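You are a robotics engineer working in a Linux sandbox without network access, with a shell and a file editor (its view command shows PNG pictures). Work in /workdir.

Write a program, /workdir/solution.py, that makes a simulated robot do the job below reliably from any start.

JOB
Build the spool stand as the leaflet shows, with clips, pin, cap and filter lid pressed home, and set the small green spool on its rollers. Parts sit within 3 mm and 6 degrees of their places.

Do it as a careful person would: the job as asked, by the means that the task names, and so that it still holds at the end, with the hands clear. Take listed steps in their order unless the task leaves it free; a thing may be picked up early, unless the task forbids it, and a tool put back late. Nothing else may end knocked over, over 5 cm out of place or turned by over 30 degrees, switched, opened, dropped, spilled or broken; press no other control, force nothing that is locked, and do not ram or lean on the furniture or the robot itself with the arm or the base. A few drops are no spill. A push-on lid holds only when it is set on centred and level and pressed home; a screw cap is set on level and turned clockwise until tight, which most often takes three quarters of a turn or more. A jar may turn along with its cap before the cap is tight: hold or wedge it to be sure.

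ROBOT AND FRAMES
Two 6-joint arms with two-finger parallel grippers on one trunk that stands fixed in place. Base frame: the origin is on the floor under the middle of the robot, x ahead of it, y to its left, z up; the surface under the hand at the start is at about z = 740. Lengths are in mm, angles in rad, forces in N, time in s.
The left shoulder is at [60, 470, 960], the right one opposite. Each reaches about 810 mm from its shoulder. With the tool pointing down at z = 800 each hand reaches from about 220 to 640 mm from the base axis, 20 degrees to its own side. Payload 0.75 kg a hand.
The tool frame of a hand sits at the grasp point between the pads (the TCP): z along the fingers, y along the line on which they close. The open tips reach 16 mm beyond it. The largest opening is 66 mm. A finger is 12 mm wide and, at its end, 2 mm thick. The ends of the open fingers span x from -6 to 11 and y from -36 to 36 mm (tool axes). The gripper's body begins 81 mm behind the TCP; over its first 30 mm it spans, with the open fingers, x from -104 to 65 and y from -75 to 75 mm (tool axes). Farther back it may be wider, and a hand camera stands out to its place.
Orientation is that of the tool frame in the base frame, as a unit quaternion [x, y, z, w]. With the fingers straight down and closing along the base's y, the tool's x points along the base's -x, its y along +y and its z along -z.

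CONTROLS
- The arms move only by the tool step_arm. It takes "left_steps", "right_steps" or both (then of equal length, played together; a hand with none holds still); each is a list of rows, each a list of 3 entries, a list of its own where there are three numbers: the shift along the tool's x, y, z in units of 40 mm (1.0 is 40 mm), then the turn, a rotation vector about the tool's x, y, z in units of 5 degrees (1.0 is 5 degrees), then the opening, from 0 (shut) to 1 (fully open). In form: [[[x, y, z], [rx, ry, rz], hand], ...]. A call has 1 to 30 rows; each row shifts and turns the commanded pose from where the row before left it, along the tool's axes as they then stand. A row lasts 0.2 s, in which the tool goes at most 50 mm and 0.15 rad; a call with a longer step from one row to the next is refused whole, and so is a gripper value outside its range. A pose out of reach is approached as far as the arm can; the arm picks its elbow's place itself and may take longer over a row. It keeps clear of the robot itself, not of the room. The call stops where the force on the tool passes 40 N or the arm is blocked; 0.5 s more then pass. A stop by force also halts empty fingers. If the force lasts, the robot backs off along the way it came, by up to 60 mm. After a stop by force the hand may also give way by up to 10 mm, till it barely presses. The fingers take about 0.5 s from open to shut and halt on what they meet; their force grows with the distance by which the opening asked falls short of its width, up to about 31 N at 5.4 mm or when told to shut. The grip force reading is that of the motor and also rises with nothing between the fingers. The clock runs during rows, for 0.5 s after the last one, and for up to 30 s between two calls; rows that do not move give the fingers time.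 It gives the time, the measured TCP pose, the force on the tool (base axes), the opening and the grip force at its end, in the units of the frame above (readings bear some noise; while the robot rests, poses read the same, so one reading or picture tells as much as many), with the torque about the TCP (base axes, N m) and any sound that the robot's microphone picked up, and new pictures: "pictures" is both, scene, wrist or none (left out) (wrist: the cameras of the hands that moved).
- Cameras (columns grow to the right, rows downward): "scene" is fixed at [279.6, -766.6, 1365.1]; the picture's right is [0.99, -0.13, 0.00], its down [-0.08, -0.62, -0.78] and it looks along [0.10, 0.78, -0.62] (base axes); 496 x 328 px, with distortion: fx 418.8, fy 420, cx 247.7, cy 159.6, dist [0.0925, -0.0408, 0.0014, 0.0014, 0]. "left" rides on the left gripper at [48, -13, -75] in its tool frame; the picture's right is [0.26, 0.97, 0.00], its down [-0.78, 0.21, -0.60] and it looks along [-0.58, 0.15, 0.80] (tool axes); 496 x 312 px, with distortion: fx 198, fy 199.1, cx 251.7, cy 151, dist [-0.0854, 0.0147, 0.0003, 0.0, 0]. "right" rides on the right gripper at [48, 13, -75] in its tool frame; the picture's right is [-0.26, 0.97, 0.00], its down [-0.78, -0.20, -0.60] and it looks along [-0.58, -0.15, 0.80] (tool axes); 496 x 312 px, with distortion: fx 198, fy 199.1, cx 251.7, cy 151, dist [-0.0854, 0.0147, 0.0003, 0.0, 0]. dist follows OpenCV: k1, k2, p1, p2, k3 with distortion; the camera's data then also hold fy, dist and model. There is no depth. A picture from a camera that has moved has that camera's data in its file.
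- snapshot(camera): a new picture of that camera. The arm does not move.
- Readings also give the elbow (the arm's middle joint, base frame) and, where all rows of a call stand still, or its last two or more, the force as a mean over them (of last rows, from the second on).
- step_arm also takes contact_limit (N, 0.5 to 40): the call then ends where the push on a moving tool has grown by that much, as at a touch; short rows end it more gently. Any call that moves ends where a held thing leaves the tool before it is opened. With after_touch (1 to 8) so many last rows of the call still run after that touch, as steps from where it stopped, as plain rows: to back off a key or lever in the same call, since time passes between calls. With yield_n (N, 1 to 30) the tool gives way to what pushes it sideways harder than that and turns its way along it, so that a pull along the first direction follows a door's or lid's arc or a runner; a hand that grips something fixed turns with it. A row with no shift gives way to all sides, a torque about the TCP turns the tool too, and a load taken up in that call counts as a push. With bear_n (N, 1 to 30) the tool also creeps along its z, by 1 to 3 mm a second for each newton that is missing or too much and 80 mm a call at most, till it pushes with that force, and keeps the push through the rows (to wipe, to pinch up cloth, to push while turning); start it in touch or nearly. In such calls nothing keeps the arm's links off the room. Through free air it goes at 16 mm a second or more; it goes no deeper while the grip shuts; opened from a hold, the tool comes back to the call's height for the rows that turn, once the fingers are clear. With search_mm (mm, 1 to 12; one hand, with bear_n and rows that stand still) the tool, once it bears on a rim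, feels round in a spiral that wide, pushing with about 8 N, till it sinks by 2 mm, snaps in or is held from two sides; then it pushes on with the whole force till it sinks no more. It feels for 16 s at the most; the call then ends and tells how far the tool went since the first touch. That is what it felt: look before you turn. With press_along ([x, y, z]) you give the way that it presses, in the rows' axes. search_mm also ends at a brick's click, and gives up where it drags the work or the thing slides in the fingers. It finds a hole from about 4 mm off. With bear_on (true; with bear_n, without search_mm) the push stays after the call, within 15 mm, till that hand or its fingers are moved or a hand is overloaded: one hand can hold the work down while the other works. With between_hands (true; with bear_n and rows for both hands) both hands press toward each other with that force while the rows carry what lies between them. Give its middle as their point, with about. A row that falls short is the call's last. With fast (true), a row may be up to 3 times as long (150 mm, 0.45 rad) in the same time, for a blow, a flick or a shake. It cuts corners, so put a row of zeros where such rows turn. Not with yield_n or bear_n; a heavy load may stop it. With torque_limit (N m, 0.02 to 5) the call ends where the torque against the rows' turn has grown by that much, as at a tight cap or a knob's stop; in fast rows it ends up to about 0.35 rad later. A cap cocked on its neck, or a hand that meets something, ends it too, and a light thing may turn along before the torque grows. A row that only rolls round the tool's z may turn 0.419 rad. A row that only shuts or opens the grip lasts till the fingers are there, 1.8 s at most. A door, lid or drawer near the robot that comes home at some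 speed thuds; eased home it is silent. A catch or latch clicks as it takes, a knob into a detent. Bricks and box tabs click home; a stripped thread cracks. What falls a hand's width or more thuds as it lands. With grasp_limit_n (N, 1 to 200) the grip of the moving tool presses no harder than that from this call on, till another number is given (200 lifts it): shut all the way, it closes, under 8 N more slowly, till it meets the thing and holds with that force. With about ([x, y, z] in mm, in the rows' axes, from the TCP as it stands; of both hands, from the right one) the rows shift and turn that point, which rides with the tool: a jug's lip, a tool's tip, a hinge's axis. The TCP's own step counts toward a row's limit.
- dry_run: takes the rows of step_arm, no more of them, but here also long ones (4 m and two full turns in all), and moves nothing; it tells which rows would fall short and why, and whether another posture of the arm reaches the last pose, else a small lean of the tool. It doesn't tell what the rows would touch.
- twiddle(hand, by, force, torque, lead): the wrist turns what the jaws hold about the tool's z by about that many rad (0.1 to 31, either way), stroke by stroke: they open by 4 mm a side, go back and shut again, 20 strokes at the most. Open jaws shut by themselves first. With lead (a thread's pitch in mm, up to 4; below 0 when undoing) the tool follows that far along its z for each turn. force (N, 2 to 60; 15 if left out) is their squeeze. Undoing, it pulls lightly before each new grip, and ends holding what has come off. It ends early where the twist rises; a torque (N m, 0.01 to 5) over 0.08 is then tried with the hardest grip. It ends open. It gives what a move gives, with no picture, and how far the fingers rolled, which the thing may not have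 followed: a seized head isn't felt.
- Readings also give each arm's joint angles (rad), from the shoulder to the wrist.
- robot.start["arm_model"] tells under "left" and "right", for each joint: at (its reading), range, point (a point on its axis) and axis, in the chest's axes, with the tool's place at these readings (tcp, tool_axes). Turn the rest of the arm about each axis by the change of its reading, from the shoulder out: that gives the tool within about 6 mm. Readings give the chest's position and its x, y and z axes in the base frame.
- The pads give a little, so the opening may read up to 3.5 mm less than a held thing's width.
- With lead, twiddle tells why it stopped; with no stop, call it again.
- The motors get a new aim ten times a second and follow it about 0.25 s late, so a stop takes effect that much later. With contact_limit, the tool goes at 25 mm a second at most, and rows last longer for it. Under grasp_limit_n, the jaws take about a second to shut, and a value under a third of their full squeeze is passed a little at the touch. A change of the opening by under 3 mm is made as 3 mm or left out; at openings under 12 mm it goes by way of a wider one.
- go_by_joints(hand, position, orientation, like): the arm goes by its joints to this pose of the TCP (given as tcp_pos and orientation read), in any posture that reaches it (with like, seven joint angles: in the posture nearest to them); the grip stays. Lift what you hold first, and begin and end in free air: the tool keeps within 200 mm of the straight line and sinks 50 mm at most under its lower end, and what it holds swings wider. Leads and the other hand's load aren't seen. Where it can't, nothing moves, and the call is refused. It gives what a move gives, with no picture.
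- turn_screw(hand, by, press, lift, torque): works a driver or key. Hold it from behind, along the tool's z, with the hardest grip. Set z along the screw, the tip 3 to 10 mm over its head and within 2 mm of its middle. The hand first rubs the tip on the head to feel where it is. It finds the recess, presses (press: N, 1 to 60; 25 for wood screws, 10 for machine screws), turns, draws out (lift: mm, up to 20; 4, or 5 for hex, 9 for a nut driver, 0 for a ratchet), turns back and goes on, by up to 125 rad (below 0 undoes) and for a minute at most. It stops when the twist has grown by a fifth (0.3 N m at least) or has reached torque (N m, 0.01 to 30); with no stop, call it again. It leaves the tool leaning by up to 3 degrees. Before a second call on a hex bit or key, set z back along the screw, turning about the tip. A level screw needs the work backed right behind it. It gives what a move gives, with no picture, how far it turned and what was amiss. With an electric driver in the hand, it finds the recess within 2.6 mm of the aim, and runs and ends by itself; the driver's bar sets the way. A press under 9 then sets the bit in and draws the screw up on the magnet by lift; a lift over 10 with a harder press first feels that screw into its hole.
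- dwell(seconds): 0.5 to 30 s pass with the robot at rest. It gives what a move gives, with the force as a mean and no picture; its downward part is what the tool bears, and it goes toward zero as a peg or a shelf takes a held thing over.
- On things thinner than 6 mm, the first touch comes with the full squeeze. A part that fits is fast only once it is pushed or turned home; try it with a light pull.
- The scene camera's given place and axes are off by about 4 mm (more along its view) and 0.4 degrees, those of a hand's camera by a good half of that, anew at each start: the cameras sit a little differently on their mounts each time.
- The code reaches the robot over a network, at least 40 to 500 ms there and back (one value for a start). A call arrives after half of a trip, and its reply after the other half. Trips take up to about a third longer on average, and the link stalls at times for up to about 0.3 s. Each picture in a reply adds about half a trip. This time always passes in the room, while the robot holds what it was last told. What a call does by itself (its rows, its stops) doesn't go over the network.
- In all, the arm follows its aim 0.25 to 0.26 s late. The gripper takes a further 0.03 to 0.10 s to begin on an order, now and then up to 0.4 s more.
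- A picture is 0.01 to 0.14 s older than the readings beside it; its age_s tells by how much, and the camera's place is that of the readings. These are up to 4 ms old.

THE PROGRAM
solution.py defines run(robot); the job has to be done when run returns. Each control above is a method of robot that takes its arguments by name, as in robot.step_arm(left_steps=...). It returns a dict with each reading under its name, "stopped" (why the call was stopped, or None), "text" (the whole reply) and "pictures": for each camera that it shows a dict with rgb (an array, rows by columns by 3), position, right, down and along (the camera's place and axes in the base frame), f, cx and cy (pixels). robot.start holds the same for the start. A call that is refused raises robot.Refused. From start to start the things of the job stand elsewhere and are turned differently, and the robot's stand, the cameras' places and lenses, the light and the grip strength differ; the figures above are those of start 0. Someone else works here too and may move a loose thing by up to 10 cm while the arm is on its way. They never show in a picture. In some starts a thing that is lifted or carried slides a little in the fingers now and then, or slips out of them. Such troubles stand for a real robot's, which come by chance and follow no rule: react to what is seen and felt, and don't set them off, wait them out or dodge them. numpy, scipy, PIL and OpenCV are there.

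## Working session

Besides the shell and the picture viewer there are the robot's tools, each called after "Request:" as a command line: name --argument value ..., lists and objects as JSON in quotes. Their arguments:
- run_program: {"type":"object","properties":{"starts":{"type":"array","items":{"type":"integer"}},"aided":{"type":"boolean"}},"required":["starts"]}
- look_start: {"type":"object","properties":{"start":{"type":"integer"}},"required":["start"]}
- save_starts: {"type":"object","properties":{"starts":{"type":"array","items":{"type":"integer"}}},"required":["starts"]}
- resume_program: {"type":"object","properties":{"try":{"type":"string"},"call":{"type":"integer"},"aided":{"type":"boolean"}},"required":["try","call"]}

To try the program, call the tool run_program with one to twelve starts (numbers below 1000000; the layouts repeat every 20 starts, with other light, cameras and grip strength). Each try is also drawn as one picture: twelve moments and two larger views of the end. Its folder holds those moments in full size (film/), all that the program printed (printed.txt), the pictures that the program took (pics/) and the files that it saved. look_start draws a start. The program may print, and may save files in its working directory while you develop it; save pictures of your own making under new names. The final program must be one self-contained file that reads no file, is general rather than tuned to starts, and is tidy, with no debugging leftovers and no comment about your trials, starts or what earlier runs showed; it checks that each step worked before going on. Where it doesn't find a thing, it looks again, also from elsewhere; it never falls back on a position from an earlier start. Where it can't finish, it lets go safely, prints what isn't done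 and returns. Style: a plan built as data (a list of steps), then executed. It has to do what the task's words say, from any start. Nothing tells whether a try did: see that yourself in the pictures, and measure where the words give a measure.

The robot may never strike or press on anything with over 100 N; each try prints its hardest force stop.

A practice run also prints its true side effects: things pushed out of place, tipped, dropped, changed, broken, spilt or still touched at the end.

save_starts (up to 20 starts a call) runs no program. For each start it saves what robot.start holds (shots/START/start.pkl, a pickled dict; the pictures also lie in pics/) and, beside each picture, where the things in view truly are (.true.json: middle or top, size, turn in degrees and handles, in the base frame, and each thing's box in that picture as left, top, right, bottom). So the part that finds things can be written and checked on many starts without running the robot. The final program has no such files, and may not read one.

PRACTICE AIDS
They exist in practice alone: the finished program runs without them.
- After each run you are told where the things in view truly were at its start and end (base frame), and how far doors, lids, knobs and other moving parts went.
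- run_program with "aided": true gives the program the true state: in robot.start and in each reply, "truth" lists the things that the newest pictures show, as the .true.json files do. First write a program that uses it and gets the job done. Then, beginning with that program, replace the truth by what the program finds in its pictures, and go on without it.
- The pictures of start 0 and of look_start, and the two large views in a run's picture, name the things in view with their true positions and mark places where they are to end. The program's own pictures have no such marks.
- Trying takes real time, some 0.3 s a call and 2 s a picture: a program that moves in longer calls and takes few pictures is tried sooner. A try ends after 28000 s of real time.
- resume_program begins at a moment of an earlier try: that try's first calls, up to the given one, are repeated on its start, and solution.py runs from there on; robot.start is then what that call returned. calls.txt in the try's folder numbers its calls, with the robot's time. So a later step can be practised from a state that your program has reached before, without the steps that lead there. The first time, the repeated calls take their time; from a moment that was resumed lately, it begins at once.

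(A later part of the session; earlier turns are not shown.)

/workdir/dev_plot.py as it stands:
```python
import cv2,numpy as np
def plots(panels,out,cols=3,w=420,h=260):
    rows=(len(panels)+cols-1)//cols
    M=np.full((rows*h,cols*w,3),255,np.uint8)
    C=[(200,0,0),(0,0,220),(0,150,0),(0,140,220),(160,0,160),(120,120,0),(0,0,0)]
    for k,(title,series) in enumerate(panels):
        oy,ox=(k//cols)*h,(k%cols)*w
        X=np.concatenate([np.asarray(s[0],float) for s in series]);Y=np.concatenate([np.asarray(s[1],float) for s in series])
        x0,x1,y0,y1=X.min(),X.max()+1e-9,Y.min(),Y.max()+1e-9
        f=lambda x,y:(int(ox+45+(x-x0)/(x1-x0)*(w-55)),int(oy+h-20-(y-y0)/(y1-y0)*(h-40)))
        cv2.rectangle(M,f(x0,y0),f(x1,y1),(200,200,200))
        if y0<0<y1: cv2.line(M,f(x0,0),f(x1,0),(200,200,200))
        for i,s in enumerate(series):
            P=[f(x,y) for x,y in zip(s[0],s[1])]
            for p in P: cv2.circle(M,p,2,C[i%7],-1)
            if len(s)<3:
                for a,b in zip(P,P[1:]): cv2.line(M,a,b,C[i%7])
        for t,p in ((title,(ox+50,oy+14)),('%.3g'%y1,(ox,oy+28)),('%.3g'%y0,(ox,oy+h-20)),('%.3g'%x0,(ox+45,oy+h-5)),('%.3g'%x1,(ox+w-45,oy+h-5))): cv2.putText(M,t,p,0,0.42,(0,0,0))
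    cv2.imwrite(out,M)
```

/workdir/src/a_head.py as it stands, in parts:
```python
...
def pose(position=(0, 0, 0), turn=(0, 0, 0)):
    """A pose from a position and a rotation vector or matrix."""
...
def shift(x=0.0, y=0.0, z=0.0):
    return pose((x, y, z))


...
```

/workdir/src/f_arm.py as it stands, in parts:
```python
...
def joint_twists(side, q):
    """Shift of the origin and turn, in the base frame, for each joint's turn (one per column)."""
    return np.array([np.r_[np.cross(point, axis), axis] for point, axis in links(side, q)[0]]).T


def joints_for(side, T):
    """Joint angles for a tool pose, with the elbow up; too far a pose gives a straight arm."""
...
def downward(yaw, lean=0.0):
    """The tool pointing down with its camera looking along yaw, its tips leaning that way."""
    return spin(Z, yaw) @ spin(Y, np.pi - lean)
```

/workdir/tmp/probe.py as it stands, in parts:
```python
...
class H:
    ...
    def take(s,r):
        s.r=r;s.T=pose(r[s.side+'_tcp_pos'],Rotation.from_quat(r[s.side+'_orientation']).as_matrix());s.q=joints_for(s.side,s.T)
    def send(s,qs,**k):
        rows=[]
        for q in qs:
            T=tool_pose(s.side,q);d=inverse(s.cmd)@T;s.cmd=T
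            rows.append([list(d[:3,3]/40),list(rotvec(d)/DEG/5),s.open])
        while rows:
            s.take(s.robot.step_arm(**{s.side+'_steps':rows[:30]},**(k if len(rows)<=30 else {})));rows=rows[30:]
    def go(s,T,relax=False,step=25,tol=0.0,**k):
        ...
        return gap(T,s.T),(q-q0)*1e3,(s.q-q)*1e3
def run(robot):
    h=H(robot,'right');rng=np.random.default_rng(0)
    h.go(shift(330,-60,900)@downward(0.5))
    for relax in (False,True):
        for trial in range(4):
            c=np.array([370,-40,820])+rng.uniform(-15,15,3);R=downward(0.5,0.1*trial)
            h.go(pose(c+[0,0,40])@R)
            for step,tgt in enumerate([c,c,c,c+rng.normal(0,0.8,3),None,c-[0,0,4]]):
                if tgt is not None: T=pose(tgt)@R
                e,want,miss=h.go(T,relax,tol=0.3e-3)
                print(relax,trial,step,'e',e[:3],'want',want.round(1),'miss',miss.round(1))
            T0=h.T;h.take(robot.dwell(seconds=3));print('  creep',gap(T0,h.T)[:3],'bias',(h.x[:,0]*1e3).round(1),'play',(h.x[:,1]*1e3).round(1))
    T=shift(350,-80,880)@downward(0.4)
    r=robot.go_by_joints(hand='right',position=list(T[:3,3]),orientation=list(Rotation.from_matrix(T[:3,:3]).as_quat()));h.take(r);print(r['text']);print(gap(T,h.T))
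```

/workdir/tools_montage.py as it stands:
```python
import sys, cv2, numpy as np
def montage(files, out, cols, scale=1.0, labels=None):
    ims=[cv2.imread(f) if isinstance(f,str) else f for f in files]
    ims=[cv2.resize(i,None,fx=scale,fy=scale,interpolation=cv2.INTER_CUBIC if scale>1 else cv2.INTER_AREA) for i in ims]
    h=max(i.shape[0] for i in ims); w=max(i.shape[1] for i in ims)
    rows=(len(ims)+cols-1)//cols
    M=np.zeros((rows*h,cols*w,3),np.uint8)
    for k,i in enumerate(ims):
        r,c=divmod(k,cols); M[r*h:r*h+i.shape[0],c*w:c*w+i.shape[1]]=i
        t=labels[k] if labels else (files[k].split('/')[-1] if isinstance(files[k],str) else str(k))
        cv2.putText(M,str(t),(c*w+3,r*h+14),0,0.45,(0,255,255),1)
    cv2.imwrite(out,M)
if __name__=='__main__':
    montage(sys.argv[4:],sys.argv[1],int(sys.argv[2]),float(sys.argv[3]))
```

```bash
cd /workdir && head -42 runs/010_start0/printed.txt
```

```text
False 0 0 e [2.29 1.41 0.97] want [  3.3  58.6  36.5  -1.3 -96.7  -5.4] miss [-2.7  2.4 -8.2  2.4 -1.1 -2.9]
False 0 1 e [ 0.09 -2.49 -1.73] want [ 2.7 -2.4  8.2 -2.4  1.1  2.9] miss [-1.6  1.7  3.2 -4.1  3.3 -2.9]
False 0 2 e [1.49 1.11 3.17] want [ 1.6 -1.7 -3.2  4.1 -3.3  2.9] miss [-1.4 -4.7 -2.5  1.  -1.2 -2.9]
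False 0 3 e [-0.59 -0.67 -0.22] want [ 0.7  3.2  4.4 -1.   0.9  2.3] miss [ 0.3 -0.8  2.3 -0.3  1.3 -0.7]
False 0 4 e [-0.59  0.23 -0.52] want [-0.3  0.8 -2.3  0.3 -1.3  0.7] miss [ 0.6 -0.6  3.1  1.7 -3.8  7. ]
False 0 5 e [ 0.89 -0.19  0.17] want [ 0.   8.5 -2.7 -1.7 -4.6 -6.4] miss [ 0.1  1.7 -3.9 -4.8  3.2 -0.9]
  creep [0.2 0.5 0.1] bias [  2.1 -13.6   9.5   8.5  -9.7  -2.7] play [ 5.  12.5  6.5 -0.1  0.4  4.1]
False 1 0 e [-0.9   1.22  0.29] want [ -2.1  54.5  38.3  -3.7 -95.4   5.3] miss [ 2.1 -0.8  0.6  1.8 -2.9 -0.8]
False 1 1 e [ 1.7   1.22 -0.11] want [-2.1  0.8 -0.6 -1.8  2.9  0.8] miss [-0.9  4.9 -8.6 -1.4  0.6  3.9]
False 1 2 e [ 0.8  -0.48  0.49] want [ 0.9 -4.9  8.6  1.4 -0.6 -3.9] miss [-1.4 -2.7  3.6 -1.1 -4.2 -2.9]
False 1 3 e [ 0.91 -0.09  0.06] want [ 2.5 -0.7  2.8  1.   1.3  4.2] miss [-1.7  0.3 -0.6  0.5 -1.5 -3.9]
False 1 4 e [-0.39 -0.39 -0.84] want [ 1.7 -0.3  0.6 -0.5  1.5  3.9] miss [-0.4  1.2  0.7  1.7  0.8 -2.7]
False 1 5 e [-1.1  -1.98  1.29] want [-0.7  8.4 -4.1 -1.7 -6.9  1.9] miss [-0.8 -4.3  2.9  1.4  9.6 -1.3]
  creep [ 0.4  0.  -0.2] bias [  1.4 -12.9   7.9   5.4  -9.8   0.9] play [ 6.1 12.4  2.7  1.2  1.6  4.4]
False 2 0 e [ 0.18 -0.61  0.61] want [  0.4  62.5  39.6  -9.8 -93.7  12. ] miss [-0.1 -4.2  6.2 -3.4 -5.7  0.5]
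False 2 1 e [-1.72 -1.91 -2.69] want [ 0.1  4.2 -6.2  3.4  5.7 -0.5] miss [0.  4.1 0.8 2.6 8.8 1.1]
False 2 2 e [-0.92 -1.01 -0.99] want [-0.  -4.1 -0.8 -2.6 -8.8 -1.1] miss [-0.5  3.2 -3.7  3.6 10.9 -4.7]
False 2 3 e [1.26 1.83 2.76] want [  0.9  -4.9   7.8  -3.9 -13.3   5.5] miss [-0.7 -0.5 -9.   3.   4.4 -2.7]
False 2 4 e [0.16 0.43 0.36] want [ 0.7  0.5  9.  -3.  -4.4  2.7] miss [ 1.3 -1.2  1.6 -4.1 -3.9  6.1]
False 2 5 e [-0.72 -0.41 -1.29] want [-1.8  9.6 -2.9  3.5 -3.2 -5.6] miss [ 1.3  1.7  1.4 -2.3  0.3  1.1]
  creep [ 0.5  0.2 -0.1] bias [  0.6 -12.2   7.8   5.5 -10.5  -1.2] play [ 6.5 14.2  5.1  1.8  0.8  4. ]
False 3 0 e [ 2.01 -2.08 -1.85] want [ -3.2  72.9  26.7 -24.9 -94.   35.5] miss [-4.3  2.   4.1 -6.1 -6.   8.5]
False 3 1 e [-0.49 -0.68 -0.55] want [ 4.3 -2.  -4.1  6.1  6.  -8.5] miss [-0.8 -0.3  2.   3.9  0.4 -2.2]
False 3 2 e [0.31 0.62 1.05] want [ 0.8  0.3 -2.  -3.9 -0.4  2.2] miss [-0.3 -0.9 -2.3  2.1  1.3 -0.8]
False 3 3 e [0.22 0.45 0.67] want [-2.3  0.7  1.5 -0.9 -0.8 -2.6] miss [ 0.9 -0.5 -1.1 -3.   0.3  3.9]
False 3 4 e [-0.48 -0.65 -0.73] want [-0.9  0.5  1.1  3.  -0.3 -3.9] miss [ 0.2  0.2  2.  -0.4  0.3 -0.1]
False 3 5 e [-0.59 -0.88 -1.25] want [ 2.3  7.6  0.3 -3.1 -9.7  6.6] miss [ 0.9  0.1  4.9 -4.2 -3.4  5.6]
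  creep [-0.6 -0.2 -0.5] bias [  0.8 -11.9   1.9   8.7  -3.8  -6.8] play [ 6.1 13.7  4.7 -0.8  0.3  2.8]
True 0 0 e [-1.16  0.59  1.18] want [  1.7  47.8  50.3  -1.6 -96.8   7.6] miss [ 1.5 -0.1 -4.   2.7  7.2 -0.6]
True 0 1 e [-0.36  0.39 -0.52] want [-1.5  0.1  4.  -2.7 -7.2  0.6] miss [ 1.5 -0.1  2.  -1.4 -3.4  0.8]
True 0 2 e [0.04 0.59 1.58] want [-1.5  0.1 -2.   1.4  3.4 -0.8] miss [ 0.6 -0.3 -5.   0.   5.3  1.4]
True 0 3 e [ 0.58  0.76 -1.19] want [ 0.1 -2.6  9.9 -0.  -7.3 -0.7] miss [-0.1  3.1 -1.5  0.3 -4.4  0.6]
True 0 4 e [ 0.08 -0.34  0.51] want [ 0.1 -3.1  1.5 -0.3  4.4 -0.6] miss [-0.5 -1.5  1.1  0.   0.4  0.3]
True 0 5 e [-0.56 -1.01 -0.32] want [-0.2 10.  -2.2 -0.  -7.8 -1. ] miss [ 0.5  1.3 -1.3 -2.2  6.9  2.1]
  creep [0.1 0.1 0.3] bias [  0.5 -13.7   6.3   6.4  -8.4  -2.3] play [ 6.2 14.4  3.6  0.1  0.8  3.5]
True 1 0 e [-0.95 -1.77 -1.65] want [ -0.4  61.2  38.6  -8.3 -93.9  13.4] miss [ 0.8 -1.3  8.6 -4.  -3.4  7.2]
True 1 1 e [ 0.25 -0.47  1.05] want [-0.8  1.3 -8.6  4.   3.4 -7.2] miss [-0.2  0.8 -5.7 -1.9 10.2  2.6]
True 1 2 e [0.45 1.73 0.65] want [  0.2  -0.8   5.7   1.9 -10.2  -2.6] miss [ 0.4  0.7 -3.4  2.3 -3.2 -2.8]
True 1 3 e [0.61 1.16 0.26] want [-0.9  0.1  0.8 -2.2  5.   2.2] miss [-0.5  0.1 -0.9  2.5 -5.2 -5.7]
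True 1 4 e [-0.59 -1.14 -0.54] want [ 0.5 -0.1  0.9 -2.5  5.2  5.7] miss [ 0.4  0.1  1.6 -2.1  3.7  3.6]
True 1 5 e [0.65 0.33 0.05] want [  0.1   5.8   3.2   1.7 -14.3  -2.5] miss [ 0.3  0.8 -1.5 -3.  -1.2 -0.2]
  creep [ 0.1 -0.7  0.1] bias [  0.3 -13.1   8.6   6.3  -8.   -0.5] play [ 5.8 14.6  2.   2.  -4.2  5.8]
```

```bash
cd /workdir && python - <<'E'
s=open('tmp/probe.py').read()
s=s[:s.index('def run(robot)')]
open('tmp/probe_h.py','w').write(s)
E
cat src/a_head.py src/f_arm.py tmp/probe_h.py - > solution.py <<'E'
def run(robot):
    h=H(robot,'right');L=[]
    h.go(shift(330,-60,900)@downward(0.5))
    h.go(shift(370,-40,840)@downward(0.5))
    c=joints_for('right',h.cmd)
    for k in range(8):
        h.take(robot.dwell(seconds=0.5+k%2*3));L.append((-1,c.copy(),{a:b for a,b in h.r.items() if a.startswith('right') or a=='time_s'}))
    for j,st in ((0,0.6),(4,0.6),(3,0.6),(2,0.9),(1,1.5)):
        for d in [1]*22+[-1]*34+[1]*12:
            c[j]+=d*st*1e-3;h.send([c,c])
            L.append((j,c.copy(),{a:b for a,b in h.r.items() if a.startswith('right') or a=='time_s'}))
    pickle.dump(L,open('log.pkl','wb'))
E
```

```text
(no output)
```

Request:
run_program --starts '[3]' --aided true

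```text
start 3: the program ran to its end; ended at 369 s after 350 calls; force stops 0; side effects: none; picture: runs/011_start3/film.png
truly, at the start (base frame, mm): spool stand base middle [486.0, 37.0, 750.0], turned 67.0 degrees; side cheek middle [345.0, 430.0, 770.0], turned -87.0 degrees; spool roller middle [369.0, 342.0, 758.0], turned -87.0 degrees; side cheek middle [405.0, 433.0, 770.0], turned -87.0 degrees; spool roller middle [372.0, 287.0, 758.0], turned -87.0 degrees; filter pot middle [432.0, -186.0, 761.0], turned -80.0 degrees; filter wad middle [443.0, -255.0, 759.0], turned -80.0 degrees; guide pulley middle [517.0, -242.0, 751.0], turned -80.0 degrees; small green spool middle [493.0, 383.0, 814.0], turned -87.0 degrees; axle clip middle [357.0, -193.0, 756.0], turned -80.0 degrees; axle clip middle [366.0, -247.0, 756.0], turned -80.0 degrees; axle clip middle [375.0, -302.0, 756.0], turned -80.0 degrees; axle clip middle [384.0, -356.0, 756.0], turned -80.0 degrees; filter lid middle [456.0, -329.0, 752.0], turned -80.0 degrees; pulley pin middle [506.0, -173.0, 764.0], turned -80.0 degrees; pin cap middle [530.0, -316.0, 751.0], turned -80.0 degrees
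truly, at the end (base frame, mm): spool stand base middle [486.0, 37.0, 750.0], turned 67.0 degrees; side cheek middle [345.0, 430.0, 770.0], turned -87.0 degrees; spool roller middle [369.0, 342.0, 758.0], turned -87.0 degrees; side cheek middle [405.0, 433.0, 770.0], turned -87.0 degrees; spool roller middle [372.0, 287.0, 758.0], turned -87.0 degrees; filter pot middle [432.0, -186.0, 761.0], turned -80.0 degrees; filter wad middle [443.0, -255.0, 759.0], turned -80.0 degrees; guide pulley middle [517.0, -242.0, 751.0], turned -80.0 degrees; small green spool middle [493.0, 383.0, 814.0], turned -87.0 degrees; axle clip middle [357.0, -193.0, 756.0], turned -80.0 degrees; axle clip middle [366.0, -247.0, 756.0], turned -80.0 degrees; axle clip middle [375.0, -302.0, 756.0], turned -80.0 degrees; axle clip middle [384.0, -356.0, 756.0], turned -80.0 degrees; filter lid middle [456.0, -329.0, 752.0], turned -80.0 degrees; pulley pin middle [506.0, -173.0, 764.0], turned -80.0 degrees; pin cap middle [530.0, -316.0, 751.0], turned -80.0 degrees
```

```bash
cd /workdir && cat > tmp/t.py <<'E'
import pickle
exec(open('src/a_head.py').read());exec(open('src/f_arm.py').read())
from dev_plot import plots
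np.set_printoptions(suppress=True,precision=3,linewidth=170)
L=pickle.load(open('runs/011_start3/log.pkl','rb'))
for j,c,r in L[:8]: print(r['time_s'],r['right_tcp_pos'],r['right_orientation'],r['right_joint angles'],r['right_contact_force'],r['right_torque'])
P=[]
for J in (0,4,3,2,1):
    S=[l for l in L if l[0]==J];c=np.array([l[1] for l in S]);p=np.array([l[2]['right_tcp_pos'] for l in S]);q=np.array([np.delete(l[2]['right_joint angles'],2) for l in S])
    tw=joint_twists('right',c[0])[:,J];v=tw[:3]+np.cross(tw[3:],p[0]);u=(p-p[0])@v/(v@v)
    qi=np.array([joints_for('right',pose(l[2]['right_tcp_pos'],Rotation.from_quat(l[2]['right_orientation']).as_matrix())) for l in S])
    n=np.arange(len(S))
    P.append((f'j{J} cmd,pos,joint,ik',[(n,(c[:,J]-q[0,J])*1e3),(n,u*1e3),(n,(q[:,J]-q[0,J])*1e3),(n,(qi[:,J]-q[0,J])*1e3)]))
    P.append((f'j{J} others',[(n,(q[:,k]-q[0,k])*1e3) for k in range(6) if k!=J]))
    o=p-p[0]-np.outer(u,v);P.append(('off-axis mm',[(n,o[:,k]) for k in range(3)]))
plots(P,'tmp/a.png',3,560,270)
E
python tmp/t.py
```

```text
5.1 [371.9, -41.5, 841.7] [-0.245, 0.969, -0.001, -0.001] [0.942, 0.745, 0.0, 1.161, 0.0, 1.239, 0.445] [-7.7, -11.6, 0.7] [-0.03, -0.02, -0.06]
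9.2 [372.2, -41.1, 841.9] [-0.245, 0.969, 0.0, -0.001] [0.941, 0.747, 0.0, 1.157, 0.0, 1.239, 0.445] [-7.0, -7.3, 1.2] [-0.01, -0.05, -0.1]
10.3 [372.3, -41.0, 841.9] [-0.245, 0.969, 0.0, -0.001] [0.941, 0.747, 0.0, 1.157, 0.002, 1.239, 0.443] [-6.0, -7.9, 0.4] [-0.03, -0.03, -0.07]
14.4 [372.7, -40.8, 841.9] [-0.245, 0.969, 0.0, -0.001] [0.941, 0.747, 0.0, 1.155, 0.002, 1.239, 0.443] [-4.6, -5.2, 1.2] [0.0, -0.04, -0.09]
15.5 [372.8, -40.8, 841.8] [-0.245, 0.969, 0.0, -0.001] [0.941, 0.749, 0.0, 1.155, 0.002, 1.239, 0.443] [-4.9, -5.9, 0.8] [-0.02, -0.05, -0.07]
19.6 [373.0, -40.7, 841.7] [-0.245, 0.969, 0.0, 0.0] [0.941, 0.749, 0.0, 1.154, 0.002, 1.239, 0.443] [-4.6, -5.3, 1.0] [0.0, -0.02, -0.07]
20.7 [373.1, -40.7, 841.7] [-0.245, 0.969, 0.0, 0.0] [0.941, 0.749, 0.0, 1.154, 0.002, 1.239, 0.443] [-3.5, -5.8, 2.4] [-0.01, -0.04, -0.08]
24.8 [373.2, -40.6, 841.5] [-0.245, 0.969, 0.0, 0.0] [0.941, 0.749, 0.0, 1.154, 0.002, 1.239, 0.443] [-3.3, -3.8, 0.0] [0.0, 0.0, -0.05]
```

View /workdir/tmp/a.png

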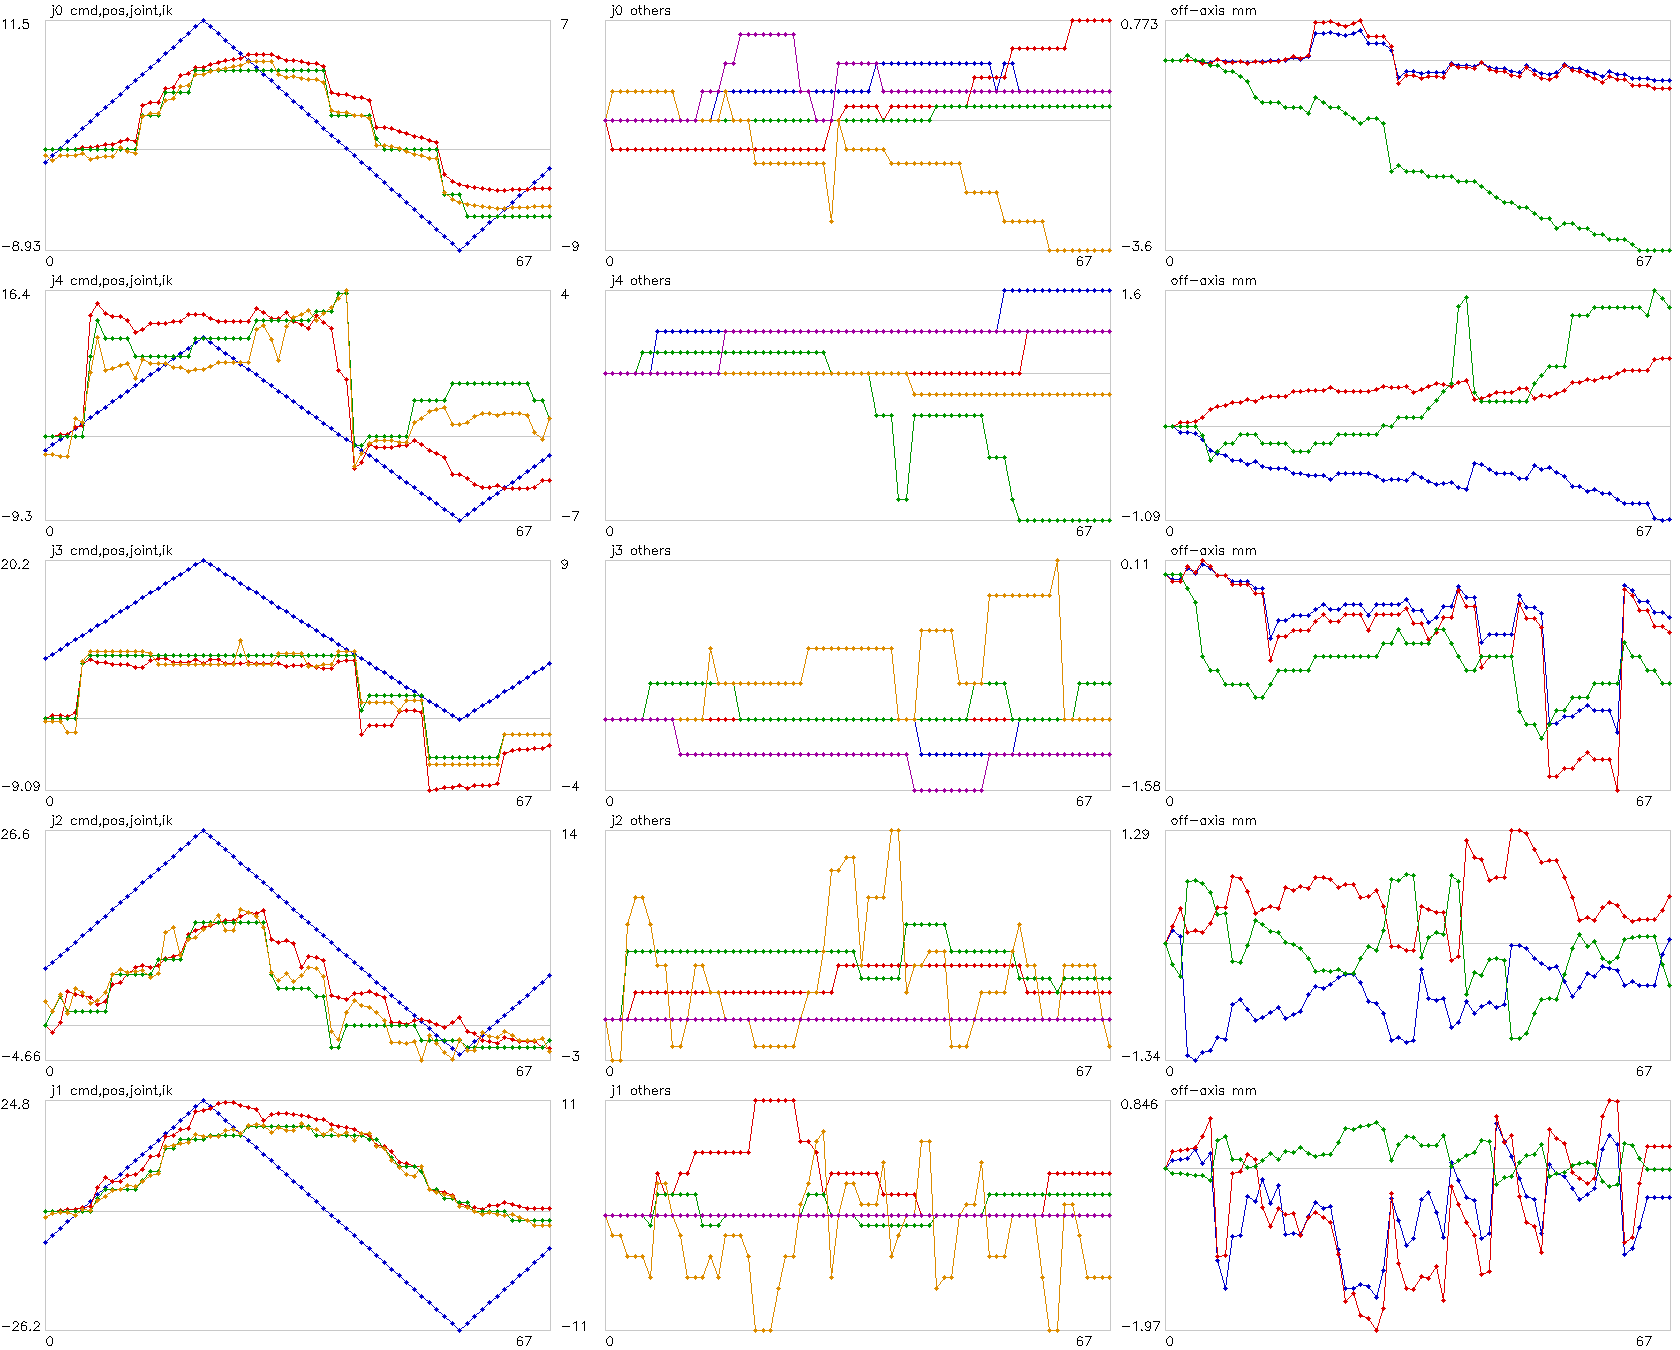

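```bash
cd /workdir && cat > tmp/t.py <<'E'
import pickle
exec(open('src/a_head.py').read());exec(open('src/f_arm.py').read())
from dev_plot import plots
np.set_printoptions(suppress=True,precision=3,linewidth=170)
L=pickle.load(open('runs/011_start3/log.pkl','rb'))
c=np.array([l[1] for l in L]);q=np.array([np.delete(l[2]['right_joint angles'],2) for l in L]);tau=[]
for l,qq in zip(L,q):
    r=l[2];F=np.array(r.get('right_mean force',r['right_contact_force']));M=np.array(r['right_torque'])*1000+np.cross(r['right_tcp_pos'],F)
    tau.append(joint_twists('right',qq).T@np.r_[F,M]/1000)
tau=np.array(tau);n=np.arange(len(L));P=[]
for J in range(5):
    P.append((f'j{J}: cmd-q (mrad), torque scaled',[(n,(c-q)[:,J]*1e3),(n,-tau[:,J]/tau[:,J].std()*(c-q)[:,J].std()*1e3),(n,(q[:,J]-q[0,J])*1e3)]))
    print(J,tau[:,J].std(),np.polyfit((c-q)[:,J],-tau[:,J],1))
plots(P,'tmp/a.png',1,1700,270)
E
python tmp/t.py
```

```text
0 0.27874644648779223 [39.468  0.008]
1 0.7634369189310792 [53.309  0.361]
2 1.4576610096258718 [19.599 -0.234]
3 0.11256852895470403 [ 7.754 -0.021]
4 0.9894178783678673 [144.595   0.953]
```

View /workdir/tmp/a.png

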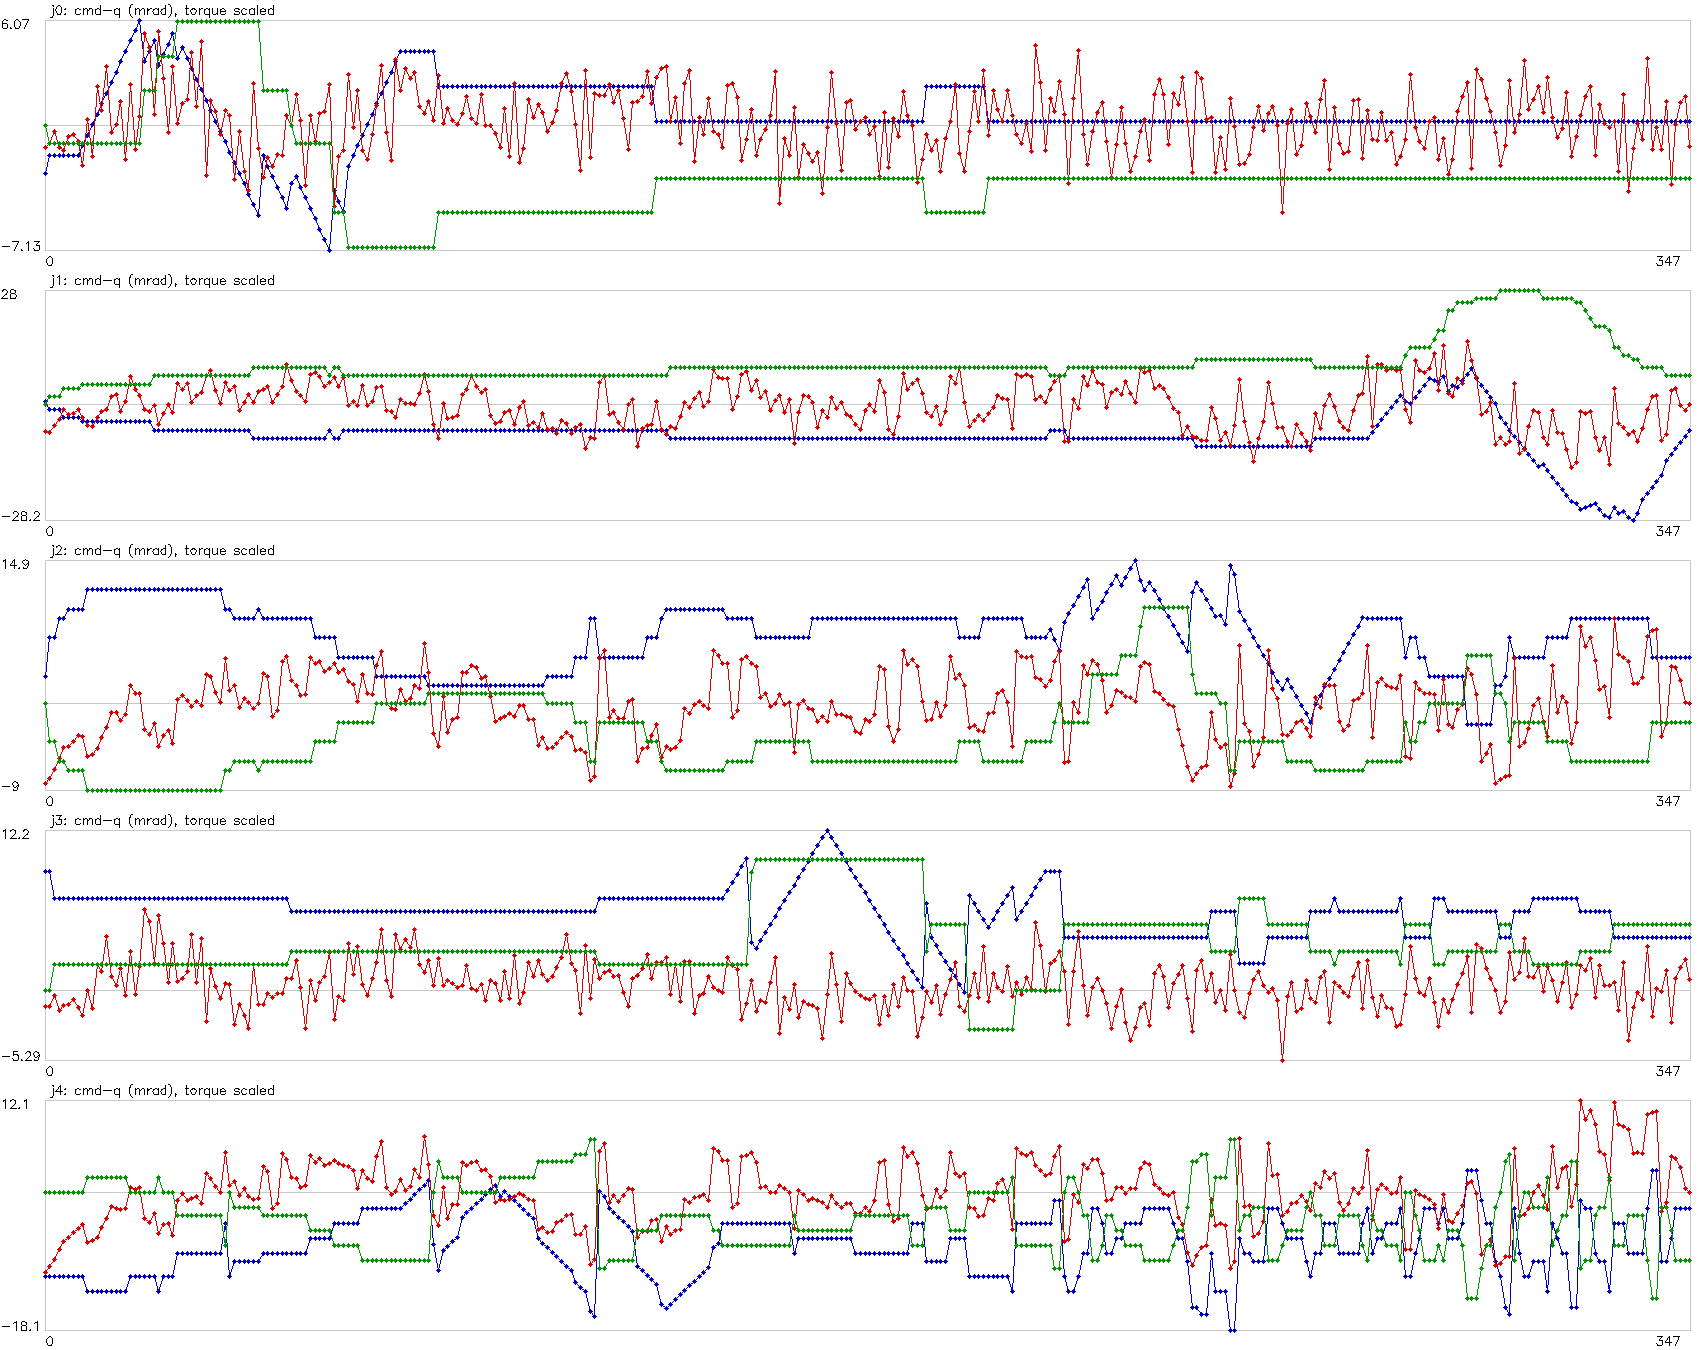

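```bash
cd /workdir && cat > tmp/t.py <<'E'
exec(open('dev_vis.py').read())
ims=[]
for st,side,ii in ((317,'right',(19,22,24)),(317,'left',(19,21,24))):
  Lg=[l for l in pickle.load(open(f'runs/008_start{st}/log.pkl','rb')) if l['tag']=='cal' and l['side']==side]
  for i in ii:
    im=Lg[i]['r']['pictures'][side]['rgb'][::-1,::-1,::-1]/255
    ims.append(np.ascontiguousarray((im**0.8*255).astype(np.uint8)[40:,70:430]))
montage(ims,'tmp/a.png',3,1.8)
E
python tmp/t.py
```

```text
(no output)
```

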